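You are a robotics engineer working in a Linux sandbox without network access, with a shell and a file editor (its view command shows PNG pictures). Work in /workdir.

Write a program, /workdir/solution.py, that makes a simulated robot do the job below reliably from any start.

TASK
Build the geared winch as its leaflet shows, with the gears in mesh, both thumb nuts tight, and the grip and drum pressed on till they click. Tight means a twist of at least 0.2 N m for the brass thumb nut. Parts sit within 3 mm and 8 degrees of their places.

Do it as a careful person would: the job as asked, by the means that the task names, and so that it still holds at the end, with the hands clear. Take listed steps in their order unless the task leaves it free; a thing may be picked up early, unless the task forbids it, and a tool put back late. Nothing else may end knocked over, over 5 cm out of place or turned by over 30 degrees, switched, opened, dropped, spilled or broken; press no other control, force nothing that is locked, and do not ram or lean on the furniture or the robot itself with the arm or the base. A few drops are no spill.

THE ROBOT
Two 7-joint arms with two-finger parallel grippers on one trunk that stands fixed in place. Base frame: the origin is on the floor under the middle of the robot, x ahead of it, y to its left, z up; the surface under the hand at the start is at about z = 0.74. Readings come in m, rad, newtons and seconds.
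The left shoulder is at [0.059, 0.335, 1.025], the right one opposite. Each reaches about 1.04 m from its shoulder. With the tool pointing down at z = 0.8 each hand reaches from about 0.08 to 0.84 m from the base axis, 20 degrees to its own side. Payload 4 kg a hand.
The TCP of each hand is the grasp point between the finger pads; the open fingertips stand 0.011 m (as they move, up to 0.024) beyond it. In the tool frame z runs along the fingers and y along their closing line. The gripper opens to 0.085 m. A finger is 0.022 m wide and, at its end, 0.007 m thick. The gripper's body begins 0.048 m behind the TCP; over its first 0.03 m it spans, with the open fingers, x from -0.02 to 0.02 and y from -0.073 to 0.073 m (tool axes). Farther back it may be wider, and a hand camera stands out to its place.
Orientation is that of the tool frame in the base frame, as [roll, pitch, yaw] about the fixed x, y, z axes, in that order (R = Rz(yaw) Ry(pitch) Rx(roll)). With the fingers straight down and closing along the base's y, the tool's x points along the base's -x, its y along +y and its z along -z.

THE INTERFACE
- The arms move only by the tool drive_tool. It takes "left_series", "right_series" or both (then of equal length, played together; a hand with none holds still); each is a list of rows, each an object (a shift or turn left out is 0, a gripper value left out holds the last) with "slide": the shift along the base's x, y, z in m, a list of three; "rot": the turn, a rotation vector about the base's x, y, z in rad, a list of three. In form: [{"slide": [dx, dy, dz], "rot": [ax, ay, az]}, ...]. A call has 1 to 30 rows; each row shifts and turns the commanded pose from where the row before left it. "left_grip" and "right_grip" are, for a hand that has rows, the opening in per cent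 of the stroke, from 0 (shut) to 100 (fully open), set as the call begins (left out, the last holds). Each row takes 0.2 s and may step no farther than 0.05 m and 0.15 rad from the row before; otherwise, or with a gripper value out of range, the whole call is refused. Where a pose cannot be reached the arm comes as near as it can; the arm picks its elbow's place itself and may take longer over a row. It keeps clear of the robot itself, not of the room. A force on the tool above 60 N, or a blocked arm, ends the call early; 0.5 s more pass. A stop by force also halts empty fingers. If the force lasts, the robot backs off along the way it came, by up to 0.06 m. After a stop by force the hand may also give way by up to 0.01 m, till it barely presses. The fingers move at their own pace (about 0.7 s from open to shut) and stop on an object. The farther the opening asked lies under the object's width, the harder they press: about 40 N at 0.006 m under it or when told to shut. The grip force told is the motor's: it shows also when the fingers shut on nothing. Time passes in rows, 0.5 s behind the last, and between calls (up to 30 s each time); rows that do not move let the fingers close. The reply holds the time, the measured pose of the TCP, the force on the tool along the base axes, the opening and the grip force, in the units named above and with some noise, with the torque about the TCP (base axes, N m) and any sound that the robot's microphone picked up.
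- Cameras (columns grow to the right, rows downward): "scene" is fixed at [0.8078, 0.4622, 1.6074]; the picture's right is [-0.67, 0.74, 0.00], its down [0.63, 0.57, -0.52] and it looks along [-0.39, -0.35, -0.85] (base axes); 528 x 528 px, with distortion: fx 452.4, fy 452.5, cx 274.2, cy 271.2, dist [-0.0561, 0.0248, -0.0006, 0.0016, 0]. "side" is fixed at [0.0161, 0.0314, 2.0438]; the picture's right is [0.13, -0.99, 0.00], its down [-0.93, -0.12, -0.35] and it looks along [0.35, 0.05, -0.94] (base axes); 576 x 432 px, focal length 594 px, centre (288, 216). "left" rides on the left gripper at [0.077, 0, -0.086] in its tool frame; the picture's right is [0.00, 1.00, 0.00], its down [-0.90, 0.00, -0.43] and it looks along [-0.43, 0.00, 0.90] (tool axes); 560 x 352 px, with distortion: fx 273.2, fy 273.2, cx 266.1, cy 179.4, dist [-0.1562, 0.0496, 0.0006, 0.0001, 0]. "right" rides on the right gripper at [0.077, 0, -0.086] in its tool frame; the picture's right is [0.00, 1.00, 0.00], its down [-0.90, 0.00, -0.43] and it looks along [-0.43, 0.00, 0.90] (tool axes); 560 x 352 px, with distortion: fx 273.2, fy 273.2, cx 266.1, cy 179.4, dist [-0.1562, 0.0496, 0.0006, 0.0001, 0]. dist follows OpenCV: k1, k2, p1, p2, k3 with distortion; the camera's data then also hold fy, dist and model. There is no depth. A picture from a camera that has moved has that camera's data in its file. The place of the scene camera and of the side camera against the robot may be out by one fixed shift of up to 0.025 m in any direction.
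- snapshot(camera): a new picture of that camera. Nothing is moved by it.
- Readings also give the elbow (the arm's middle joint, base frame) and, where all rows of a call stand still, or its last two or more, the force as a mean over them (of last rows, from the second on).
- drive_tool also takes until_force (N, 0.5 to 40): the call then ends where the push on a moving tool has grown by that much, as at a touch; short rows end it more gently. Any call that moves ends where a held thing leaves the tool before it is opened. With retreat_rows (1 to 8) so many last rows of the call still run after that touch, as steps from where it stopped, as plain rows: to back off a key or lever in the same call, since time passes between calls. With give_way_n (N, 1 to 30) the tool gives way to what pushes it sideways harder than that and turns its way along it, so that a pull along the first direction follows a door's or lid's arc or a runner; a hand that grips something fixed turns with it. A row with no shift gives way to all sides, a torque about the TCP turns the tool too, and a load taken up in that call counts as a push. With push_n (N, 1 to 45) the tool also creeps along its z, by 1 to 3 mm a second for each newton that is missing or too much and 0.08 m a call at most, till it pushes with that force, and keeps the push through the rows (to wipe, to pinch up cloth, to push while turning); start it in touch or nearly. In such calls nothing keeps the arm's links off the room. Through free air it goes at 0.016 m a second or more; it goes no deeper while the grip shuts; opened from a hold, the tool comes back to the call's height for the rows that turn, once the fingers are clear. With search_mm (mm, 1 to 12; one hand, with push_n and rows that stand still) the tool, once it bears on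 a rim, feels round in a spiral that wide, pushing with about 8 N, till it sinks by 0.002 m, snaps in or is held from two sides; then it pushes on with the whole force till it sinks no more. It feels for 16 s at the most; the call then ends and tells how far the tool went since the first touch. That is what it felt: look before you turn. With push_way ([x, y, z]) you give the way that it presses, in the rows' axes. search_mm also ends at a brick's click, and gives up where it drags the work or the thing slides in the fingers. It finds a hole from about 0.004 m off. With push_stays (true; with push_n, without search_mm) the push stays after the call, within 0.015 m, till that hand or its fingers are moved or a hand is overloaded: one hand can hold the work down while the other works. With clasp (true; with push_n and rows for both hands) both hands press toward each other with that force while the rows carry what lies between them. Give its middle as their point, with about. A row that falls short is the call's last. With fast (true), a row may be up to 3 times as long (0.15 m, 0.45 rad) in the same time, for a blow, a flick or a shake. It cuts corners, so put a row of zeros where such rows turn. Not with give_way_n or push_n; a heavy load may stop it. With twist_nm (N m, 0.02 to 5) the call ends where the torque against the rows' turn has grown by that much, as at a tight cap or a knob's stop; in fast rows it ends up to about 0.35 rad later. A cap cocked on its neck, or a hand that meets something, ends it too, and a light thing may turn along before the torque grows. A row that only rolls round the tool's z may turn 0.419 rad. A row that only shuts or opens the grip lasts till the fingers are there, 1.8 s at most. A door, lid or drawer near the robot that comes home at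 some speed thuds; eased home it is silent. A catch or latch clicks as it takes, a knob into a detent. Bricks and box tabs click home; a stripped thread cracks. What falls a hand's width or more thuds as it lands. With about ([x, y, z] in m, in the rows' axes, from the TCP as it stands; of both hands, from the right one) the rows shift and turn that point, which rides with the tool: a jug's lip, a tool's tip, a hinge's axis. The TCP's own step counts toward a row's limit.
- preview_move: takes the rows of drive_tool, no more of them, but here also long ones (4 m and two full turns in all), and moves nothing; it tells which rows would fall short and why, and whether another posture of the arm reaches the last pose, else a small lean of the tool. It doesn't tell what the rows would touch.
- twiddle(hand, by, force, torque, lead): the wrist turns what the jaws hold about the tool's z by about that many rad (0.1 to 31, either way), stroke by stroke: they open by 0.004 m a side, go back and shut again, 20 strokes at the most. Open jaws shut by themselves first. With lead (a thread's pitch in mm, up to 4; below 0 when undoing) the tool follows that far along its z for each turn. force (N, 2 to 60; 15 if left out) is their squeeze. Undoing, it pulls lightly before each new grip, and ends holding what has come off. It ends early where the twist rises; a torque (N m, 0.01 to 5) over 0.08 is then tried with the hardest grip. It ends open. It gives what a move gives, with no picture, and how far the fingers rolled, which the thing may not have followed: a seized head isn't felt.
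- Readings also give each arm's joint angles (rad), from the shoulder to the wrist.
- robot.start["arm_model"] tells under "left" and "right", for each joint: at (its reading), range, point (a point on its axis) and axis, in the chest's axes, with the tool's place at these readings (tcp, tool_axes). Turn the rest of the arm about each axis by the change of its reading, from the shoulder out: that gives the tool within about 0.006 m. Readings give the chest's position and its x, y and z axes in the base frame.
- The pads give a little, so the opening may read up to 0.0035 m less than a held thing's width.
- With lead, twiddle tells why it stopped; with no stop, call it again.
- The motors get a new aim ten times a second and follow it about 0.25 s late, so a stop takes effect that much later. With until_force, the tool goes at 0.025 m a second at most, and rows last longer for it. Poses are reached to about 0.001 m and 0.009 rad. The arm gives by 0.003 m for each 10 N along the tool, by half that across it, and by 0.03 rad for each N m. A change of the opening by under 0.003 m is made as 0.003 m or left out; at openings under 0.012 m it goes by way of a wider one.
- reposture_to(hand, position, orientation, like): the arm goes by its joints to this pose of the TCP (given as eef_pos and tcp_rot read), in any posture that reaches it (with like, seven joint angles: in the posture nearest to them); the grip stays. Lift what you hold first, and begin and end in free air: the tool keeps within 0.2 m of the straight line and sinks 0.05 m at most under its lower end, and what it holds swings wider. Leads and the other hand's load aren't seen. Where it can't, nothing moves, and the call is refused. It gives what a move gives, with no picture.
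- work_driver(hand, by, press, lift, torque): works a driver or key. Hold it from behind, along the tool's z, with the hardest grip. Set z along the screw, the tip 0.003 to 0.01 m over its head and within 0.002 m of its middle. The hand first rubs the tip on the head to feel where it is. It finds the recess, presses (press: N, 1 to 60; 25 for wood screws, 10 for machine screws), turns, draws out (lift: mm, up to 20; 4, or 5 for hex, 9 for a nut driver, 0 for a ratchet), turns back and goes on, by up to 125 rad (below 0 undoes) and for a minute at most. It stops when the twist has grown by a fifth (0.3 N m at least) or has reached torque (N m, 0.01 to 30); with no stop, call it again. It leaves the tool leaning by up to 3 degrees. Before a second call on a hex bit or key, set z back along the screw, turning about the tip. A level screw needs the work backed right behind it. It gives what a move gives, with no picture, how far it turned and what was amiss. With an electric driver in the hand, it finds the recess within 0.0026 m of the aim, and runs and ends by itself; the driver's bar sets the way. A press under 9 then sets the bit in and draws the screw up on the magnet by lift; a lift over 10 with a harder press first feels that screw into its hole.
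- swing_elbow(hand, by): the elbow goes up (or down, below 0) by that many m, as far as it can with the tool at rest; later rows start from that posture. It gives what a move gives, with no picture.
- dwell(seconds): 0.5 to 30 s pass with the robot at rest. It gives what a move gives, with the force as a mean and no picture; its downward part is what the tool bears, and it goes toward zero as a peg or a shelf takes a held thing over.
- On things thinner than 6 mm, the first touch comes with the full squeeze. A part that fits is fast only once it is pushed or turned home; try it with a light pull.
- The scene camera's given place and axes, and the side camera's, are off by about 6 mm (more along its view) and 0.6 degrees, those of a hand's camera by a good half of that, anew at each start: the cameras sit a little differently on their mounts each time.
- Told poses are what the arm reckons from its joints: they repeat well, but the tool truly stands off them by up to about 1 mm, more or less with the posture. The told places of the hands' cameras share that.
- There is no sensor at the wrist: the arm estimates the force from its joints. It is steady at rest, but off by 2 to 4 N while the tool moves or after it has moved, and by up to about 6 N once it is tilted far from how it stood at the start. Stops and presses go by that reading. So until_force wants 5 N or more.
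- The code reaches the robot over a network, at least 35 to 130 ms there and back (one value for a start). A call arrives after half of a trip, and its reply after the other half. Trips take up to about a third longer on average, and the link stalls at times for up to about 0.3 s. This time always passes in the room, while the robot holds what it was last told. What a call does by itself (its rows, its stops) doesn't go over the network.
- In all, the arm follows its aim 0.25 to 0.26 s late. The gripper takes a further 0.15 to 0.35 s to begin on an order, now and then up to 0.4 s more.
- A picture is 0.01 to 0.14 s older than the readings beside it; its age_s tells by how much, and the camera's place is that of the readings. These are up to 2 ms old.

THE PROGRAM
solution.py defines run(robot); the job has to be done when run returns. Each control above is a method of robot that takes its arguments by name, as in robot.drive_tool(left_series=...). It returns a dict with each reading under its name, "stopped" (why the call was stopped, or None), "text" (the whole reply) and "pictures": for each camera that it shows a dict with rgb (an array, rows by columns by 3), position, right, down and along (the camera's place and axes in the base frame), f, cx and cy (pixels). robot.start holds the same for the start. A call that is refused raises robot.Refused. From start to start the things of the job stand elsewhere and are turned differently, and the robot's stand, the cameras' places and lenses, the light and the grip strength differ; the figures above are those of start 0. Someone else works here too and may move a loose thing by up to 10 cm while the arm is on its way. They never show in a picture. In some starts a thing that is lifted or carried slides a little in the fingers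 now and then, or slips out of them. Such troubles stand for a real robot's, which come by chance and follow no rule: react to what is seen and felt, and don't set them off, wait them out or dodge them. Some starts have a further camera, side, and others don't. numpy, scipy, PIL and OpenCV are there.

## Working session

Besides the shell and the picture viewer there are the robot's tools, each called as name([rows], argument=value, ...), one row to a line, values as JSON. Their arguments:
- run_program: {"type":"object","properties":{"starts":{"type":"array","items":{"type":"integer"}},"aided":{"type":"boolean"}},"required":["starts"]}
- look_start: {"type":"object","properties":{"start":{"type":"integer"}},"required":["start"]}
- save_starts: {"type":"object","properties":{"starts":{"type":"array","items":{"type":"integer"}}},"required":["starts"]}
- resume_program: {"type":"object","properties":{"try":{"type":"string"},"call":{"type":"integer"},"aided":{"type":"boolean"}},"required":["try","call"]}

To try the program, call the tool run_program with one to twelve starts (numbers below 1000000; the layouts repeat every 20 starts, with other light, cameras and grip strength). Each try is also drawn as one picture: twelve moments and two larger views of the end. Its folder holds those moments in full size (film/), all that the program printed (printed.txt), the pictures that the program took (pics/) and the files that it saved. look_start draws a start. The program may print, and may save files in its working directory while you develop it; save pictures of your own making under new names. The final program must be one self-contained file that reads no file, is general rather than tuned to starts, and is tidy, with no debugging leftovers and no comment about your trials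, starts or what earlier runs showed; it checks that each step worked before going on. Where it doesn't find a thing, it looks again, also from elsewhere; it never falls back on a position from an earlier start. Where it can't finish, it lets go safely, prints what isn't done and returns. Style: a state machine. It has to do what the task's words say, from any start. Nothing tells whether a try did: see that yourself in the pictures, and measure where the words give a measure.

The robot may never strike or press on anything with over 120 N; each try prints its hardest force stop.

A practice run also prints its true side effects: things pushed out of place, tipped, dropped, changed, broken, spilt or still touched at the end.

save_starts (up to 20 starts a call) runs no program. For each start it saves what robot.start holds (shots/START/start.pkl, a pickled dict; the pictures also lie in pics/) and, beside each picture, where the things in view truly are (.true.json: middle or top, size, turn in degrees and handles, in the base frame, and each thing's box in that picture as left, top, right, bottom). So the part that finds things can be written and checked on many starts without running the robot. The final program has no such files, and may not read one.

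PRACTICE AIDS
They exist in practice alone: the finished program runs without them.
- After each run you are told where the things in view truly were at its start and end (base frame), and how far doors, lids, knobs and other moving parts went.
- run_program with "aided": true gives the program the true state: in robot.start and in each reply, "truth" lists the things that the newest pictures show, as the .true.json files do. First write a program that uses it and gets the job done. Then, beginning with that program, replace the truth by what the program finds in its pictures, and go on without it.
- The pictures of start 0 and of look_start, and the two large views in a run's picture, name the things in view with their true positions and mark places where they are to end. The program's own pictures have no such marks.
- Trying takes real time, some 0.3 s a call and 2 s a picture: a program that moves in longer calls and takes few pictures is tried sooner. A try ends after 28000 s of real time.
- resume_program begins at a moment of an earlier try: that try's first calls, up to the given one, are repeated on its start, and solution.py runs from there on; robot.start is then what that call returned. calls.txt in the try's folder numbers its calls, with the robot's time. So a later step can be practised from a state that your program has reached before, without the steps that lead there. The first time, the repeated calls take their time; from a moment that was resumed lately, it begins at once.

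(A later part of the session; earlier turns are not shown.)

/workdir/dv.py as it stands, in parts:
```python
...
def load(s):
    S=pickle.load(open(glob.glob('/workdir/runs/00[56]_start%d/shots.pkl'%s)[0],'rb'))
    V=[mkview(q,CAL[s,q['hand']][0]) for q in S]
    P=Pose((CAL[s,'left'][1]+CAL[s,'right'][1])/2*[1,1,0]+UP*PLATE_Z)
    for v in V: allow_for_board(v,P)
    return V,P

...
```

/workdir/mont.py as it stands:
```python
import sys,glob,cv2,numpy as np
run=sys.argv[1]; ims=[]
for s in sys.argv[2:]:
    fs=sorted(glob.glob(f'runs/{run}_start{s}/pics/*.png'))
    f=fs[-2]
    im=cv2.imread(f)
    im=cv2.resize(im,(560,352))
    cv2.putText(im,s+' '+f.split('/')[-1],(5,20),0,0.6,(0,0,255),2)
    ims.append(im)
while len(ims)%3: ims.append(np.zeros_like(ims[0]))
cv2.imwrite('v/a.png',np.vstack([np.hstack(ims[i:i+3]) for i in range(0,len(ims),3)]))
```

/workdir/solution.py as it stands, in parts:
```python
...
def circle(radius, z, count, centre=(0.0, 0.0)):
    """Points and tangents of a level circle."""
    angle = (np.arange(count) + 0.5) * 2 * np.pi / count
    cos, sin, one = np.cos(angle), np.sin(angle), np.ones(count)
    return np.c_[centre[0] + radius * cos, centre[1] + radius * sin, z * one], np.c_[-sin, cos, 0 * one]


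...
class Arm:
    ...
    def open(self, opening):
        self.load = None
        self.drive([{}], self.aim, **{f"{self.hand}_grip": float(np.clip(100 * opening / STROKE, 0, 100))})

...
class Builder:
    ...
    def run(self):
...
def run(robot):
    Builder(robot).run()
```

run_program(starts=[239,240,241,242,243,244,245,246,247,248])

```text
start 239: the program ran to its end; ended at 1891 s after 589 calls; force stops 0; side effects: none; picture: runs/033_start239/film.png
truly, at the start (base frame, m): steel axle middle [0.51, 0.231, 0.768], turned -90.0 degrees; steel axle middle [0.51, 0.197, 0.768], turned -90.0 degrees; steel axle middle [0.51, 0.163, 0.768], turned -90.0 degrees; steel axle middle [0.51, 0.129, 0.768], turned -90.0 degrees; short spacer middle [0.463, 0.303, 0.753], turned 176.0 degrees; tall spacer middle [0.605, 0.317, 0.758], turned 27.0 degrees; red drive pinion middle [0.75, -0.214, 0.774], turned 70.0 degrees; green double gear middle [0.683, -0.212, 0.757], turned -100.0 degrees; blue double gear middle [0.481, -0.212, 0.757], turned 27.0 degrees; yellow output gear middle [0.456, -0.127, 0.765], turned -77.0 degrees; bridge pillar middle [0.669, 0.316, 0.763], turned -49.0 degrees; bridge pillar middle [0.721, 0.201, 0.763], turned -11.0 degrees; winch bridge middle [0.515, -0.035, 0.761], turned -90.0 degrees; brass thumb nut middle [0.649, 0.168, 0.755], turned -158.0 degrees; brass thumb nut middle [0.749, 0.127, 0.755], turned -110.0 degrees; red drive grip middle [0.463, 0.085, 0.757], turned -82.0 degrees
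truly, at the end (base frame, m): short spacer middle [0.644, -0.053, 0.767], turned 175.0 degrees; red drive pinion middle [0.644, 0.02, 0.788], turned 150.0 degrees; green double gear middle [0.644, -0.016, 0.771], turned -105.0 degrees; blue double gear middle [0.644, -0.053, 0.78], turned 23.0 degrees; yellow output gear middle [0.645, -0.09, 0.797], turned -71.0 degrees; bridge pillar middle [0.644, -0.135, 0.777], turned 145.0 degrees; bridge pillar middle [0.645, 0.065, 0.777], turned -12.0 degrees; winch bridge middle [0.644, -0.035, 0.795], turned -90.0 degrees; brass thumb nut middle [0.644, 0.065, 0.805], turned -180.0 degrees; brass thumb nut middle [0.644, -0.135, 0.805], turned -114.0 degrees; red drive grip middle [0.644, 0.02, 0.813], turned -82.0 degrees; yellow winding drum middle [0.645, -0.09, 0.816], turned -78.0 degrees
PICK: the fingers did not get the blue double gear
The winch is built.

start 240: the program ran to its end; ended at 1868 s after 587 calls; force stops 0; side effects: none; picture: runs/033_start240/film.png
truly, at the start (base frame, m): steel axle middle [0.41, 0.381, 0.768], turned -90.0 degrees; steel axle middle [0.41, 0.347, 0.768], turned -90.0 degrees; steel axle middle [0.41, 0.313, 0.768], turned -90.0 degrees; steel axle middle [0.41, 0.279, 0.768], turned -90.0 degrees; short spacer middle [0.439, 0.475, 0.753], turned 92.0 degrees; tall spacer middle [0.529, 0.305, 0.758], turned -94.0 degrees; red drive pinion middle [0.635, 0.001, 0.774], turned 75.0 degrees; green double gear middle [0.571, -0.133, 0.757], turned 103.0 degrees; blue double gear middle [0.428, -0.079, 0.757], turned -61.0 degrees; yellow output gear middle [0.501, -0.24, 0.765], turned -114.0 degrees; bridge pillar middle [0.723, 0.387, 0.754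], turned 171.0 degrees; bridge pillar middle [0.648, 0.068, 0.763], turned 56.0 degrees; winch bridge middle [0.415, 0.115, 0.761], turned -90.0 degrees; brass thumb nut middle [0.372, 0.175, 0.755], turned 160.0 degrees; brass thumb nut middle [0.593, 0.287, 0.755], turned -178.0 degrees; red drive grip middle [0.409, -0.21, 0.757], turned 78.0 degrees
truly, at the end (base frame, m): steel axle middle [0.546, 0.06, 0.771], turned 90.0 degrees; steel axle middle [0.545, 0.097, 0.771], turned 90.0 degrees; steel axle middle [0.546, 0.134, 0.771], turned 89.0 degrees; steel axle middle [0.545, 0.17, 0.771], turned 90.0 degrees; short spacer middle [0.546, 0.097, 0.767], turned 89.0 degrees; tall spacer middle [0.546, 0.06, 0.772], turned -93.0 degrees; red drive pinion middle [0.545, 0.17, 0.788], turned 74.0 degrees; green double gear middle [0.546, 0.134, 0.771], turned 98.0 degrees; blue double gear middle [0.545, 0.097, 0.78], turned -49.0 degrees; yellow output gear middle [0.546, 0.06, 0.797], turned -125.0 degrees; bridge pillar middle [0.545, 0.016, 0.777], turned 170.0 degrees; bridge pillar middle [0.545, 0.216, 0.777], turned 56.0 degrees; winch bridge middle [0.545, 0.115, 0.795], turned -90.0 degrees; brass thumb nut middle [0.545, 0.015, 0.805], turned -172.0 degrees; brass thumb nut middle [0.546, 0.215, 0.805], turned 160.0 degrees; red drive grip middle [0.545, 0.17, 0.813], turned 78.0 degrees
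PICK: the fingers did not get the blue double gear
The winch is built.

start 241: the program ran to its end; ended at 1982 s after 609 calls; force stops 0; side effects: none; picture: runs/033_start241/film.png
truly, at the start (base frame, m): steel axle middle [0.36, 0.281, 0.768], turned -90.0 degrees; steel axle middle [0.36, 0.247, 0.768], turned -90.0 degrees; steel axle middle [0.36, 0.213, 0.768], turned -90.0 degrees; steel axle middle [0.36, 0.179, 0.768], turned -90.0 degrees; short spacer middle [0.429, 0.373, 0.753], turned 165.0 degrees; tall spacer middle [0.282, 0.331, 0.749], turned 83.0 degrees; red drive pinion middle [0.562, -0.331, 0.774], turned 18.0 degrees; green double gear middle [0.565, -0.148, 0.757], turned -23.0 degrees; blue double gear middle [0.365, -0.15, 0.757], turned 62.0 degrees; yellow output gear middle [0.283, -0.258, 0.762], turned 6.0 degrees; bridge pillar middle [0.524, 0.254, 0.763], turned 41.0 degrees; bridge pillar middle [0.585, 0.237, 0.763], turned 132.0 degrees; winch bridge middle [0.365, 0.015, 0.761], turned -90.0 degrees; brass thumb nut middle [0.302, 0.087, 0.755], turned 122.0 degrees; brass thumb nut middle [0.62, 0.32, 0.746], turned 131.0 degrees; red drive grip middle [0.458, -0.331, 0.757], turned -57.0 degrees
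truly, at the end (base frame, m): short spacer middle [0.494, -0.002, 0.767], turned 163.0 degrees; tall spacer middle [0.495, -0.039, 0.772], turned -7.0 degrees; red drive pinion middle [0.494, 0.071, 0.788], turned 44.0 degrees; green double gear middle [0.495, 0.034, 0.771], turned -7.0 degrees; blue double gear middle [0.494, -0.002, 0.78], turned 79.0 degrees; yellow output gear middle [0.495, -0.04, 0.797], turned -84.0 degrees; bridge pillar middle [0.494, 0.116, 0.777], turned 44.0 degrees; bridge pillar middle [0.495, -0.085, 0.777], turned 133.0 degrees; winch bridge middle [0.495, 0.015, 0.795], turned -90.0 degrees; brass thumb nut middle [0.494, 0.116, 0.805], turned 104.0 degrees; brass thumb nut middle [0.495, -0.084, 0.805], turned 24.0 degrees; red drive grip middle [0.494, 0.071, 0.813], turned -58.0 degrees; yellow winding drum middle [0.495, -0.04, 0.816], turned 110.0 degrees
LOCATE: the pillar is not where it was
The winch is built.

start 242: the program ran to its end; ended at 1961 s after 590 calls; force stops 0; side effects: none; picture: runs/033_start242/film.png
truly, at the start (base frame, m): steel axle middle [0.51, 0.231, 0.768], turned -90.0 degrees; steel axle middle [0.51, 0.197, 0.768], turned -90.0 degrees; steel axle middle [0.51, 0.163, 0.768], turned -90.0 degrees; steel axle middle [0.51, 0.129, 0.768], turned -90.0 degrees; short spacer middle [0.431, 0.207, 0.744], turned -162.0 degrees; tall spacer middle [0.466, 0.032, 0.758], turned -11.0 degrees; red drive pinion middle [0.751, -0.216, 0.774], turned 41.0 degrees; green double gear middle [0.745, -0.331, 0.757], turned 2.0 degrees; blue double gear middle [0.542, -0.22, 0.757], turned -116.0 degrees; yellow output gear middle [0.43, -0.131, 0.762], turned 168.0 degrees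; bridge pillar middle [0.721, 0.235, 0.763], turned -179.0 degrees; bridge pillar middle [0.723, 0.32, 0.763], turned -144.0 degrees; winch bridge middle [0.515, -0.035, 0.761], turned -90.0 degrees; brass thumb nut middle [0.613, 0.145, 0.755], turned -171.0 degrees; brass thumb nut middle [0.68, 0.151, 0.755], turned -22.0 degrees; red drive grip middle [0.488, -0.358, 0.757], turned 1.0 degrees
truly, at the end (base frame, m): short spacer middle [0.644, -0.052, 0.767], turned 89.0 degrees; tall spacer middle [0.645, -0.089, 0.772], turned -132.0 degrees; red drive pinion middle [0.645, 0.021, 0.788], turned 59.0 degrees; green double gear middle [0.645, -0.016, 0.771], turned 16.0 degrees; blue double gear middle [0.645, -0.052, 0.78], turned -96.0 degrees; yellow output gear middle [0.645, -0.089, 0.797], turned -102.0 degrees; bridge pillar middle [0.645, 0.066, 0.777], turned -180.0 degrees; bridge pillar middle [0.645, -0.134, 0.777], turned -129.0 degrees; winch bridge middle [0.644, -0.034, 0.795], turned 90.0 degrees; brass thumb nut middle [0.645, 0.066, 0.805], turned 170.0 degrees; brass thumb nut middle [0.644, -0.134, 0.805], turned -24.0 degrees; red drive grip middle [0.645, 0.021, 0.813], turned 1.0 degrees; yellow winding drum middle [0.645, -0.089, 0.816], turned -45.0 degrees
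PICK: the fingers did not get the short spacer
The winch is built.

start 243: the program ran to its end; ended at 1782 s after 548 calls; force stops 0; side effects: none; picture: runs/033_start243/film.png
truly, at the start (base frame, m): steel axle middle [0.31, 0.281, 0.768], turned -90.0 degrees; steel axle middle [0.31, 0.247, 0.768], turned -90.0 degrees; steel axle middle [0.31, 0.213, 0.768], turned -90.0 degrees; steel axle middle [0.31, 0.179, 0.768], turned -90.0 degrees; short spacer middle [0.233, 0.066, 0.744], turned -127.0 degrees; tall spacer middle [0.429, 0.168, 0.758], turned -159.0 degrees; red drive pinion middle [0.548, -0.317, 0.774], turned 161.0 degrees; green double gear middle [0.543, -0.253, 0.757], turned -105.0 degrees; blue double gear middle [0.408, -0.328, 0.757], turned -65.0 degrees; yellow output gear middle [0.463, -0.224, 0.765], turned 146.0 degrees; bridge pillar middle [0.535, 0.407, 0.754], turned 35.0 degrees; bridge pillar middle [0.52, 0.135, 0.763], turned 92.0 degrees; winch bridge middle [0.315, 0.015, 0.761], turned -90.0 degrees; brass thumb nut middle [0.282, 0.351, 0.755], turned 57.0 degrees; brass thumb nut middle [0.541, 0.074, 0.755], turned -112.0 degrees; red drive grip middle [0.248, -0.171, 0.757], turned -175.0 degrees
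truly, at the end (base frame, m): steel axle middle [0.445, -0.039, 0.771], turned -94.0 degrees; steel axle middle [0.445, -0.003, 0.771], turned -89.0 degrees; steel axle middle [0.445, 0.034, 0.771], turned -88.0 degrees; steel axle middle [0.444, 0.071, 0.771], turned -91.0 degrees; short spacer middle [0.445, -0.002, 0.767], turned -37.0 degrees; tall spacer middle [0.445, -0.039, 0.772], turned -159.0 degrees; red drive pinion middle [0.445, 0.07, 0.788], turned -164.0 degrees; green double gear middle [0.444, 0.034, 0.771], turned -112.0 degrees; blue double gear middle [0.445, -0.003, 0.78], turned -78.0 degrees; yellow output gear middle [0.445, -0.039, 0.797], turned 146.0 degrees; bridge pillar middle [0.445, -0.084, 0.777], turned 36.0 degrees; bridge pillar middle [0.444, 0.116, 0.777], turned 123.0 degrees; winch bridge middle [0.445, 0.016, 0.795], turned 90.0 degrees; brass thumb nut middle [0.445, -0.084, 0.805], turned -81.0 degrees; brass thumb nut middle [0.444, 0.116, 0.805], turned -147.0 degrees; red drive grip middle [0.445, 0.07, 0.813], turned -175.0 degrees
The winch is built.

start 244: the program ran to its end; ended at 2113 s after 654 calls; force stops 0; side effects: none; picture: runs/033_start244/film.png
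truly, at the start (base frame, m): steel axle middle [0.51, 0.331, 0.768], turned -90.0 degrees; steel axle middle [0.51, 0.297, 0.768], turned -90.0 degrees; steel axle middle [0.51, 0.263, 0.768], turned -90.0 degrees; steel axle middle [0.51, 0.229, 0.768], turned -90.0 degrees; short spacer middle [0.423, 0.388, 0.744], turned 37.0 degrees; tall spacer middle [0.568, 0.212, 0.758], turned 173.0 degrees; red drive pinion middle [0.73, -0.059, 0.774], turned -16.0 degrees; green double gear middle [0.764, -0.203, 0.755], turned -53.0 degrees; blue double gear middle [0.594, -0.243, 0.757], turned -114.0 degrees; yellow output gear middle [0.489, -0.26, 0.765], turned 152.0 degrees; bridge pillar middle [0.774, 0.054, 0.749], turned 89.0 degrees; bridge pillar middle [0.754, 0.161, 0.763], turned 18.0 degrees; winch bridge middle [0.515, 0.065, 0.761], turned -90.0 degrees; brass thumb nut middle [0.575, 0.456, 0.748], turned 74.0 degrees; brass thumb nut middle [0.787, 0.362, 0.746], turned -35.0 degrees; red drive grip middle [0.466, -0.052, 0.757], turned 0.0 degrees
truly, at the end (base frame, m): steel axle middle [0.645, 0.01, 0.771], turned -87.0 degrees; steel axle middle [0.645, 0.047, 0.771], turned -90.0 degrees; steel axle middle [0.645, 0.083, 0.771], turned -89.0 degrees; steel axle middle [0.645, 0.12, 0.771], turned -87.0 degrees; short spacer middle [0.645, 0.047, 0.767], turned -69.0 degrees; tall spacer middle [0.645, 0.01, 0.772], turned 173.0 degrees; red drive pinion middle [0.645, 0.12, 0.788], turned -30.0 degrees; green double gear middle [0.645, 0.084, 0.771], turned 45.0 degrees; blue double gear middle [0.645, 0.047, 0.78], turned -112.0 degrees; yellow output gear middle [0.645, 0.01, 0.797], turned 116.0 degrees; bridge pillar middle [0.645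, -0.035, 0.777], turned -45.0 degrees; bridge pillar middle [0.645, 0.165, 0.777], turned 18.0 degrees; winch bridge middle [0.645, 0.065, 0.795], turned 90.0 degrees; brass thumb nut middle [0.645, -0.035, 0.805], turned 54.0 degrees; brass thumb nut middle [0.645, 0.165, 0.805], turned -9.0 degrees; red drive grip middle [0.645, 0.12, 0.813], turned 0.0 degrees
PICK: the thumb nut has left the fingers
LOCATE: the thumb nut is not where it was
The winch is built.

start 245: the program ran to its end; ended at 1849 s after 586 calls; force stops 0; side effects: none; picture: runs/033_start245/film.png
truly, at the start (base frame, m): steel axle middle [0.41, 0.331, 0.768], turned -90.0 degrees; steel axle middle [0.41, 0.297, 0.768], turned -90.0 degrees; steel axle middle [0.41, 0.263, 0.768], turned -90.0 degrees; steel axle middle [0.41, 0.229, 0.768], turned -90.0 degrees; short spacer middle [0.379, 0.368, 0.753], turned -154.0 degrees; tall spacer middle [0.472, 0.416, 0.758], turned -179.0 degrees; red drive pinion middle [0.651, 0.0, 0.774], turned -180.0 degrees; green double gear middle [0.646, -0.263, 0.757], turned -38.0 degrees; blue double gear middle [0.375, -0.209, 0.757], turned -160.0 degrees; yellow output gear middle [0.475, -0.108, 0.765], turned 87.0 degrees; bridge pillar middle [0.666, 0.409, 0.754], turned 13.0 degrees; bridge pillar middle [0.647, 0.279, 0.763], turned -47.0 degrees; winch bridge middle [0.415, 0.065, 0.761], turned -90.0 degrees; brass thumb nut middle [0.471, 0.114, 0.755], turned 178.0 degrees; brass thumb nut middle [0.654, 0.096, 0.755], turned 108.0 degrees; red drive grip middle [0.513, -0.206, 0.757], turned -85.0 degrees
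truly, at the end (base frame, m): short spacer middle [0.546, 0.047, 0.767], turned -154.0 degrees; red drive pinion middle [0.546, 0.12, 0.788], turned 179.0 degrees; green double gear middle [0.546, 0.084, 0.771], turned -45.0 degrees; blue double gear middle [0.546, 0.047, 0.78], turned -158.0 degrees; yellow output gear middle [0.546, 0.01, 0.797], turned 94.0 degrees; bridge pillar middle [0.545, -0.035, 0.777], turned 13.0 degrees; bridge pillar middle [0.546, 0.165, 0.777], turned -47.0 degrees; winch bridge middle [0.546, 0.066, 0.795], turned -90.0 degrees; brass thumb nut middle [0.546, 0.165, 0.805], turned 100.0 degrees; brass thumb nut middle [0.545, -0.035, 0.805], turned 88.0 degrees; red drive grip middle [0.546, 0.12, 0.813], turned -85.0 degrees; yellow winding drum middle [0.546, 0.01, 0.816], turned -144.0 degrees; winch parts board middle [0.5, 0.065, 0.751], turned -90.0 degrees
PICK: the fingers did not get the pillar
The winch is built.

start 246: the program ran to its end; ended at 1926 s after 590 calls; force stops 0; side effects: none; picture: runs/033_start246/film.png
truly, at the start (base frame, m): steel axle middle [0.46, 0.331, 0.768], turned -90.0 degrees; steel axle middle [0.46, 0.297, 0.768], turned -90.0 degrees; steel axle middle [0.46, 0.263, 0.768], turned -90.0 degrees; steel axle middle [0.46, 0.229, 0.768], turned -90.0 degrees; short spacer middle [0.592, 0.297, 0.753], turned 51.0 degrees; tall spacer middle [0.426, 0.055, 0.758], turned -41.0 degrees; red drive pinion middle [0.644, -0.258, 0.774], turned 57.0 degrees; green double gear middle [0.679, -0.132, 0.757], turned 87.0 degrees; blue double gear middle [0.585, -0.137, 0.757], turned -36.0 degrees; yellow output gear middle [0.487, -0.27, 0.765], turned -46.0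 degrees; bridge pillar middle [0.644, 0.456, 0.754], turned 36.0 degrees; bridge pillar middle [0.665, 0.283, 0.763], turned -70.0 degrees; winch bridge middle [0.465, 0.065, 0.761], turned -90.0 degrees; brass thumb nut middle [0.594, 0.363, 0.755], turned 77.0 degrees; brass thumb nut middle [0.7, 0.205, 0.755], turned 77.0 degrees; red drive grip middle [0.389, -0.161, 0.755], turned 60.0 degrees
truly, at the end (base frame, m): tall spacer middle [0.595, 0.01, 0.772], turned 51.0 degrees; red drive pinion middle [0.595, 0.12, 0.788], turned 59.0 degrees; green double gear middle [0.595, 0.084, 0.771], turned 75.0 degrees; blue double gear middle [0.594, 0.047, 0.78], turned -39.0 degrees; yellow output gear middle [0.595, 0.01, 0.797], turned -39.0 degrees; bridge pillar middle [0.595, -0.034, 0.777], turned 36.0 degrees; bridge pillar middle [0.595, 0.165, 0.777], turned -70.0 degrees; winch bridge middle [0.595, 0.065, 0.795], turned -90.0 degrees; brass thumb nut middle [0.595, -0.035, 0.805], turned 61.0 degrees; brass thumb nut middle [0.595, 0.165, 0.805], turned 57.0 degrees; red drive grip middle [0.595, 0.12, 0.813], turned -66.0 degrees; yellow winding drum middle [0.595, 0.01, 0.816], turned -56.0 degrees
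PICK: the fingers did not get the short spacer
The winch is built.

start 247: the program ran to its end; ended at 1839 s after 553 calls; force stops 0; side effects: none; picture: runs/033_start247/film.png
truly, at the start (base frame, m): steel axle middle [0.36, 0.231, 0.768], turned -90.0 degrees; steel axle middle [0.36, 0.197, 0.768], turned -90.0 degrees; steel axle middle [0.36, 0.163, 0.768], turned -90.0 degrees; steel axle middle [0.36, 0.129, 0.768], turned -90.0 degrees; short spacer middle [0.405, 0.134, 0.753], turned 29.0 degrees; tall spacer middle [0.407, 0.362, 0.748], turned -180.0 degrees; red drive pinion middle [0.518, -0.338, 0.774], turned 122.0 degrees; green double gear middle [0.59, -0.299, 0.757], turned -56.0 degrees; blue double gear middle [0.377, -0.215, 0.757], turned 81.0 degrees; yellow output gear middle [0.289, -0.27, 0.764], turned 158.0 degrees; bridge pillar middle [0.588, 0.325, 0.763], turned -165.0 degrees; bridge pillar middle [0.6, 0.275, 0.763], turned -80.0 degrees; winch bridge middle [0.365, -0.035, 0.761], turned -90.0 degrees; brass thumb nut middle [0.478, 0.111, 0.755], turned -109.0 degrees; brass thumb nut middle [0.595, 0.204, 0.755], turned -174.0 degrees; red drive grip middle [0.303, -0.09, 0.757], turned -102.0 degrees
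truly, at the end (base frame, m): steel axle middle [0.496, -0.09, 0.771], turned -88.0 degrees; steel axle middle [0.495, -0.054, 0.771], turned -80.0 degrees; steel axle middle [0.496, -0.017, 0.771], turned -90.0 degrees; short spacer middle [0.495, -0.054, 0.767], turned 102.0 degrees; tall spacer middle [0.496, -0.091, 0.772], turned 130.0 degrees; red drive pinion middle [0.495, 0.02, 0.788], turned 121.0 degrees; green double gear middle [0.496, -0.017, 0.771], turned -42.0 degrees; blue double gear middle [0.494, -0.053, 0.78], turned 61.0 degrees; yellow output gear middle [0.496, -0.091, 0.797], turned 155.0 degrees; bridge pillar middle [0.495, -0.136, 0.777], turned -164.0 degrees; bridge pillar middle [0.496, 0.065, 0.777], turned -80.0 degrees; winch bridge middle [0.495, -0.035, 0.795], turned 90.0 degrees; brass thumb nut middle [0.495, 0.065, 0.805], turned -177.0 degrees; brass thumb nut middle [0.495, -0.135, 0.805], turned 170.0 degrees; red drive grip middle [0.495, 0.02, 0.813], turned -117.0 degrees; yellow winding drum middle [0.496, -0.091, 0.816], turned 129.0 degrees
The winch is built.

start 248: the program ran to its end; ended at 2106 s after 669 calls; force stops 0; side effects: none; picture: runs/033_start248/film.png
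truly, at the start (base frame, m): steel axle middle [0.46, 0.281, 0.768], turned -90.0 degrees; steel axle middle [0.46, 0.247, 0.768], turned -90.0 degrees; steel axle middle [0.46, 0.213, 0.768], turned -90.0 degrees; steel axle middle [0.46, 0.179, 0.768], turned -90.0 degrees; short spacer middle [0.412, 0.251, 0.753], turned -54.0 degrees; tall spacer middle [0.387, 0.064, 0.749], turned -96.0 degrees; red drive pinion middle [0.689, -0.091, 0.774], turned 144.0 degrees; green double gear middle [0.708, -0.302, 0.757], turned -51.0 degrees; blue double gear middle [0.379, -0.136, 0.754], turned 118.0 degrees; yellow output gear middle [0.571, -0.264, 0.765], turned -95.0 degrees; bridge pillar middle [0.704, 0.084, 0.763], turned 77.0 degrees; bridge pillar middle [0.676, 0.183, 0.763], turned 14.0 degrees; winch bridge middle [0.465, 0.015, 0.761], turned -90.0 degrees; brass thumb nut middle [0.576, 0.217, 0.755], turned -63.0 degrees; brass thumb nut middle [0.682, 0.408, 0.746], turned 6.0 degrees; red drive grip middle [0.498, -0.265, 0.757], turned -19.0 degrees
truly, at the end (base frame, m): steel axle middle [0.596, -0.04, 0.771], turned 90.0 degrees; steel axle middle [0.595, -0.003, 0.771], turned 93.0 degrees; steel axle middle [0.595, 0.033, 0.771], turned 90.0 degrees; short spacer middle [0.596, -0.003, 0.767], turned -53.0 degrees; tall spacer middle [0.596, -0.04, 0.772], turned -5.0 degrees; red drive pinion middle [0.595, 0.07, 0.788], turned -145.0 degrees; green double gear middle [0.596, 0.033, 0.771], turned 43.0 degrees; blue double gear middle [0.595, -0.003, 0.78], turned 25.0 degrees; yellow output gear middle [0.596, -0.04, 0.797], turned -56.0 degrees; bridge pillar middle [0.596, -0.085, 0.777], turned 77.0 degrees; bridge pillar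 middle [0.595, 0.115, 0.777], turned 14.0 degrees; winch bridge middle [0.595, 0.015, 0.795], turned -90.0 degrees; brass thumb nut middle [0.595, 0.115, 0.805], turned -77.0 degrees; brass thumb nut middle [0.595, -0.085, 0.805], turned -37.0 degrees; red drive grip middle [0.595, 0.07, 0.813], turned -49.0 degrees; yellow winding drum middle [0.596, -0.04, 0.816], turned -55.0 degrees
PICK: the fingers did not get the red grip
PICK: the red grip has left the fingers
CARRY: the red grip has left the fingers
The winch is built.
```

```bash
cd /workdir; python mont.py 033 240 243 244 248 239 246; cmp solution.py final_v2.py && cmp solution.py runs/033_start248/solution.py && echo same
```

```text
same
```

View /workdir/v/a.png

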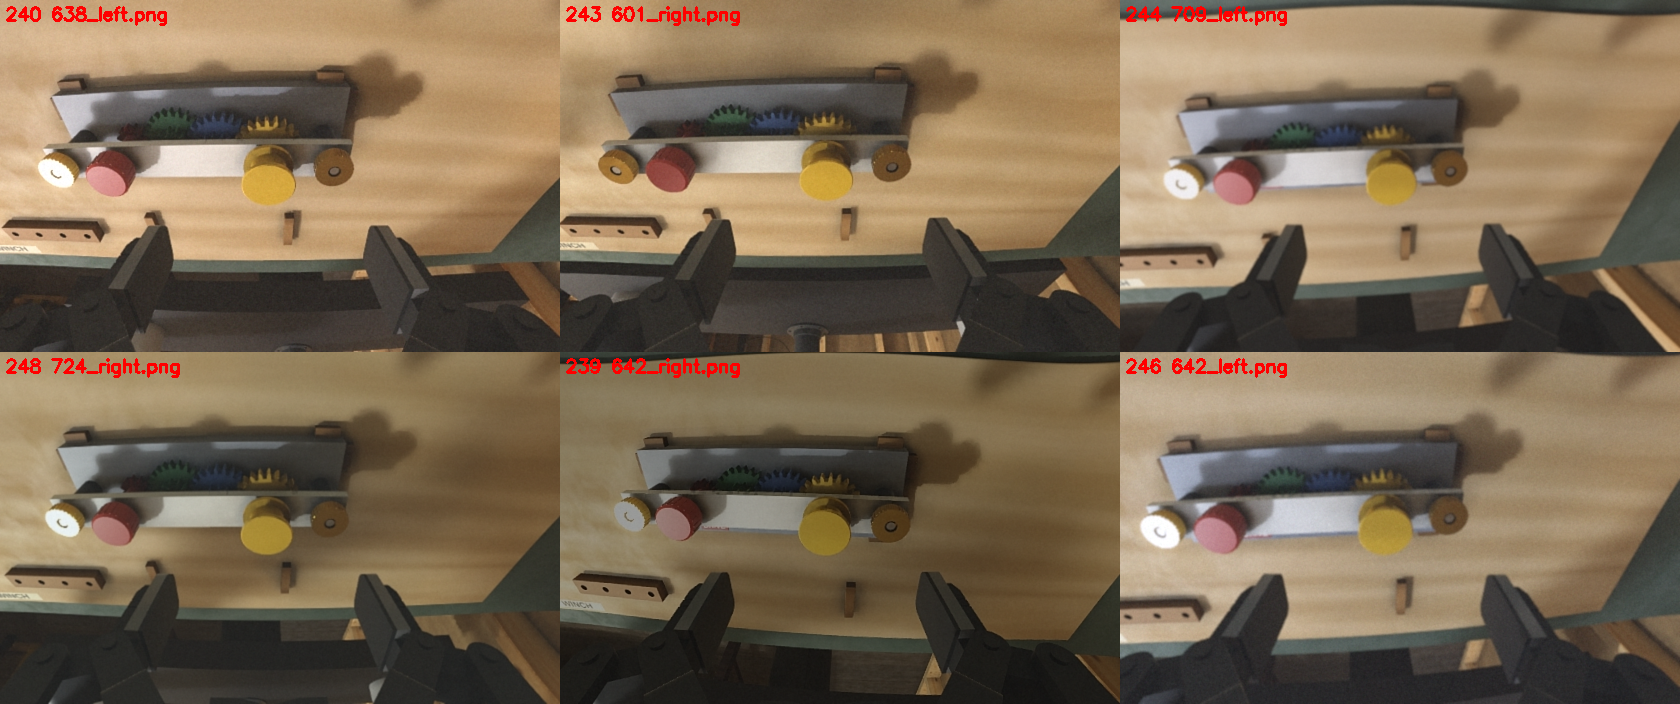

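View /workdir/runs/033_start248/film.png

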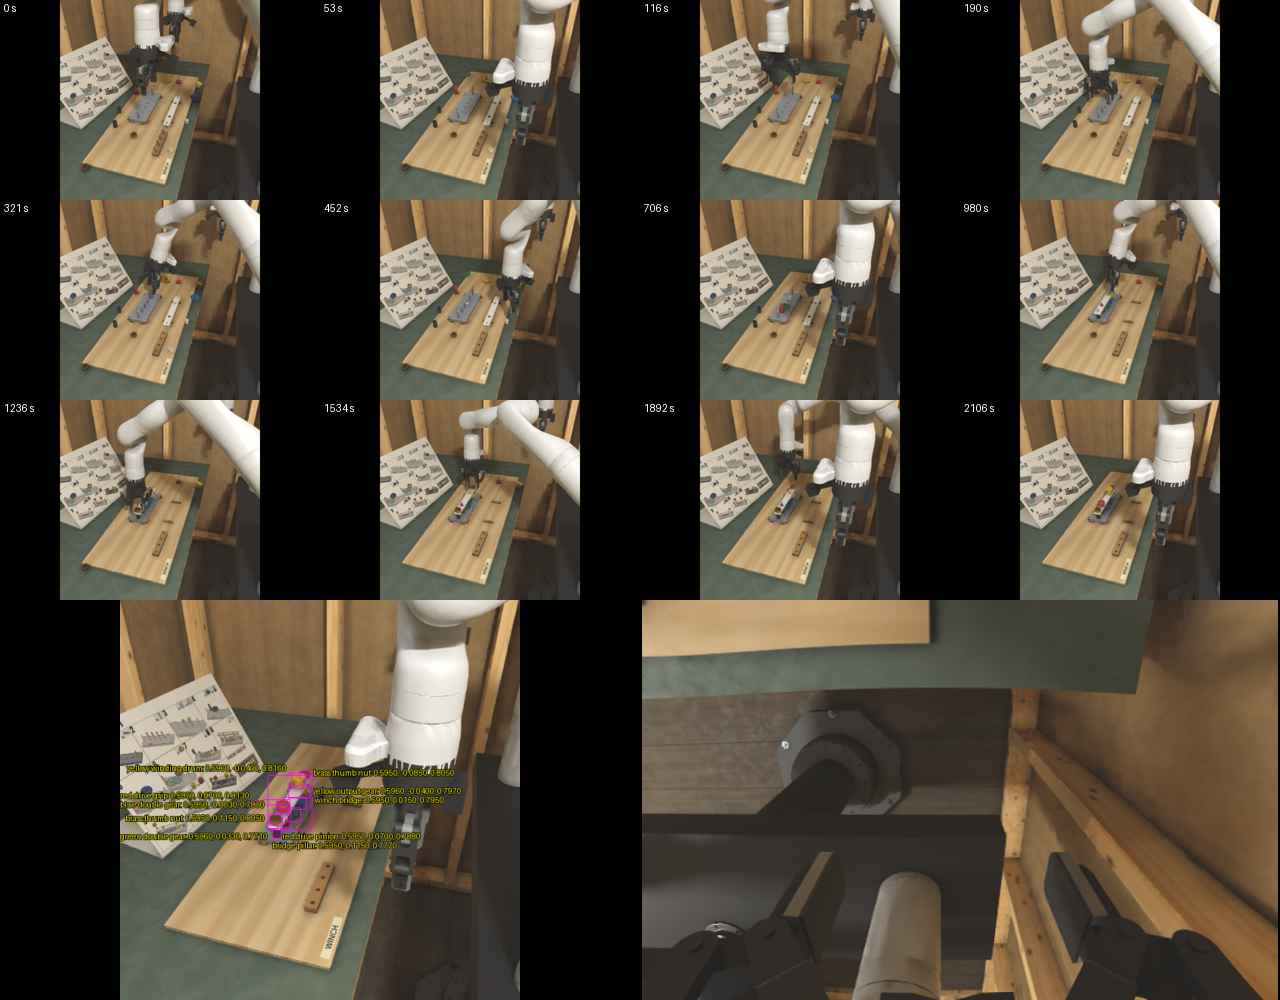

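```bash
cd /workdir && cat > miss.py <<'E'
import sys,glob,json,cv2,numpy as np
# pictures whose centre looks at the place where a part started
def crops(run,p,n=8):
    out=[]
    for f in sorted(glob.glob(f'runs/{run}/pics/*.png')):
        if not ('left' in f or 'right' in f): continue
        j=json.load(open(f[:-4]+'.json'))
        c=np.array(j['position']); d=np.array(p)-c
        z=d@np.array(j['along'])
        if z<0.05 or z>0.26: continue
        u=j['cx']+j['f']*(d@np.array(j['right']))/z; v=j['cy']+j['f']*(d@np.array(j['down']))/z
        if 170<u<370 and 60<v<280:
            im=cv2.imread(f); cv2.circle(im,(int(u),int(v)),22,(0,0,255),1)
            cv2.putText(im,run[-3:]+' '+f.split('/')[-1],(5,25),0,0.8,(0,0,255),2)
            out.append(cv2.resize(im,(336,211)))
    out=out[:n]
    while len(out)<n: out.append(np.zeros((211,336,3),np.uint8))
    return np.hstack(out)
rows=[crops('033_start246',[0.592,0.297,0.753],5),crops('033_start240',[0.428,-0.079,0.757],5),crops('033_start239',[0.481,-0.212,0.757],5),crops('033_start242',[0.431,0.207,0.744],5),crops('033_start248',[0.498,-0.265,0.757],5)]
cv2.imwrite('v/a.png',np.vstack(rows))
E
python miss.py; grep -n "did not get" -B45 -A12 solution.py | sed -n 1,110p
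```

```text
1702-            raise Setback(f"no {kind.name} is to be seen")
1703-        self.use(min(self.arms, key=lambda arm: self.drawback(arm, rough)))
1704-        poses = room.viewpoints(self.arm, rough.middle, 0.09)
1705-        if len(poses) < 2:
1706-            self.doubt_place(rough)
1707-            raise Setback(f"the {kind.name} is out of reach")
1708-        views = self.look_from(poses[:2])
1709-        score, pose = identify(rough, views, room, {step.kind for step in self.todo})
1710-        if score > FAINT and (score < CLEAR or pose.tilt > 2 * DEG):
1711-            views += self.look_from(poses[2:])
1712-            score, pose = identify(Part(kind, pose), views, room, {step.kind for step in self.todo})
1713-        if score < FAIR:
1714-            room.forget(rough)
1715-            self.decoys.append(rough.middle)
1716-            raise Setback(f"the {kind.name} is not where it was")
1717-        rough.pose, self.part = pose, rough
1718-        self.plainly_seen = rough if score >= CLEAR else None
1719-        return State.PICK
1720-
1721-    def choose_grasp(self):
1722-        """A grasp that serves the seat, or else one with which the part can be put by."""
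1723-        planner = Planner(self.room, self.part)
1724-        for goal in [self.seat(), *self.room.resting_places(self.part.kind, self.part.middle)]:
1725-            for arm in sorted(self.arms, key=lambda arm: arm is not self.arm):
1726-                if grasp := planner.plan(arm, self.part, goal):
1727-                    return arm, grasp
1728-        return None, None
1729-
1730-    def pick(self):
1731-        part, perched, self.perched = self.part, self.perched, False
1732-        arm, grasp = self.choose_grasp()
1733-        if grasp is None:
1734-            return State.DRAG
1735-        self.use(arm)
1736-        tool, self.opening = grasp.tool, grasp.opening
1737-        arm.open(self.opening)
1738-        self.travel(self.room.clear_of_all(arm, tool, -tool.axis, arm.points))
1739-        arm.glide(tool, 5 * MM, until_force=FEEL)
1740-        arrived = np.linalg.norm(arm.pose.pos - tool.pos) < 2.5 * MM
1741-        if arrived:
1742-            arm.shut()
1743-        if not (arrived and arm.grips(grasp.waist)):
1744-            arm.open(self.opening)
1745-            self.withdraw(-tool.axis)
1746-            self.doubt_place(part)
1747:            raise Setback(f"the fingers did not get the {part.kind.name}")
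1748-        upside_down = part.kind.reversible and part.pose.axis @ tool.axis > 0
1749-        held = Pose(arm.pose.pos, tool.rot).inverse() @ (part.flipped if upside_down else part.pose)
1750-        self.room.forget(part)
1751-        arm.load = Load(part.kind, held.shifted(Part(part.kind, held).middle * [0, -1, 0]), grasp)
1752-        self.surveys = 0
1753-        shift = self.room.way_from_under(tool.apply(np.concatenate([arm.load.hull, grasp.fingers])))
1754-        overhung = shift.any() and not perched
1755-        if overhung:
1756-            arm.glide(arm.aim.shifted(shift + UP * MM), 3 * MM, until_force=FEEL)
1757-        self.withdraw()
1758-        return State.PUT_BY if overhung else State.CARRY
1759-
```

View /workdir/v/a.png

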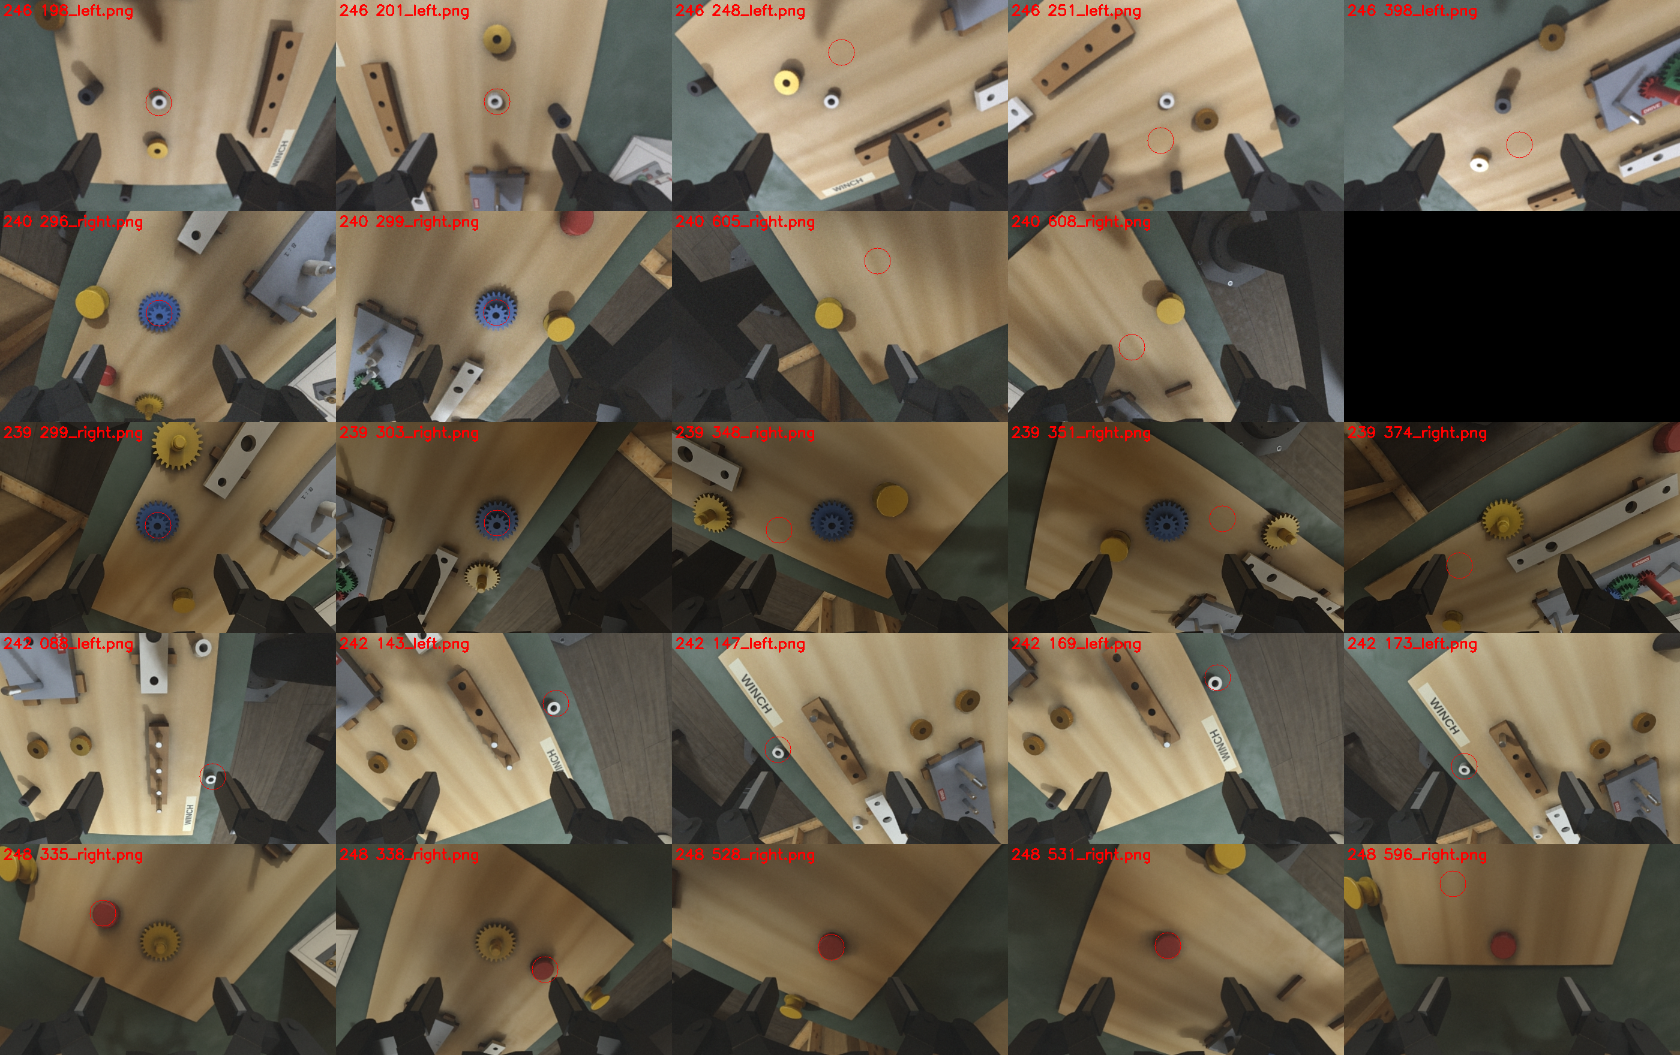

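```bash
cd /workdir && python -m py_compile solution.py && grep -nE "^(import|from) " solution.py; echo ---; grep -nE "\bopen\(|pickle|truth|imwrite|\.load\(|\.save\(|TODO|debug|trial|earlier run" solution.py | grep -v "arm.open\|def open\|self.open"; echo ---; grep -n "print(" solution.py; awk 'length>120' solution.py | wc -l; echo ---; cat runs/03[23]_start*/printed.txt | sed -E 's/the (pillar|axle|bridge|tall spacer|short spacer|blue double gear|thumb nut|red grip)/the part/' | sort | uniq -c
```

```text
5:import re
6:from collections import Counter
7:from contextlib import suppress
8:from copy import copy
9:from dataclasses import dataclass
10:from enum import Enum, auto
11:from functools import cached_property, lru_cache
12:from itertools import combinations, pairwise, product, takewhile
14:import cv2
15:import numpy as np
16:from scipy import ndimage
17:from scipy.optimize import least_squares, linear_sum_assignment
18:from scipy.spatial.transform import Rotation
---
---
1522:                print(f"{state.name}: {trouble}")
1910:            print("REVIEW: out of place: " + ", ".join(step.kind.name for step in undone))
1952:            print(f"FINISH: {trouble}")
1953:        print("Not done: " + ", ".join(step.kind.name for step in self.todo) if self.todo else "The winch is built.")
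0
---
      3 CARRY: the part has left the fingers
      2 LOCATE: the part is not where it was
      9 PICK: the fingers did not get the part
      4 PICK: the part has left the fingers
     20 The winch is built.
```

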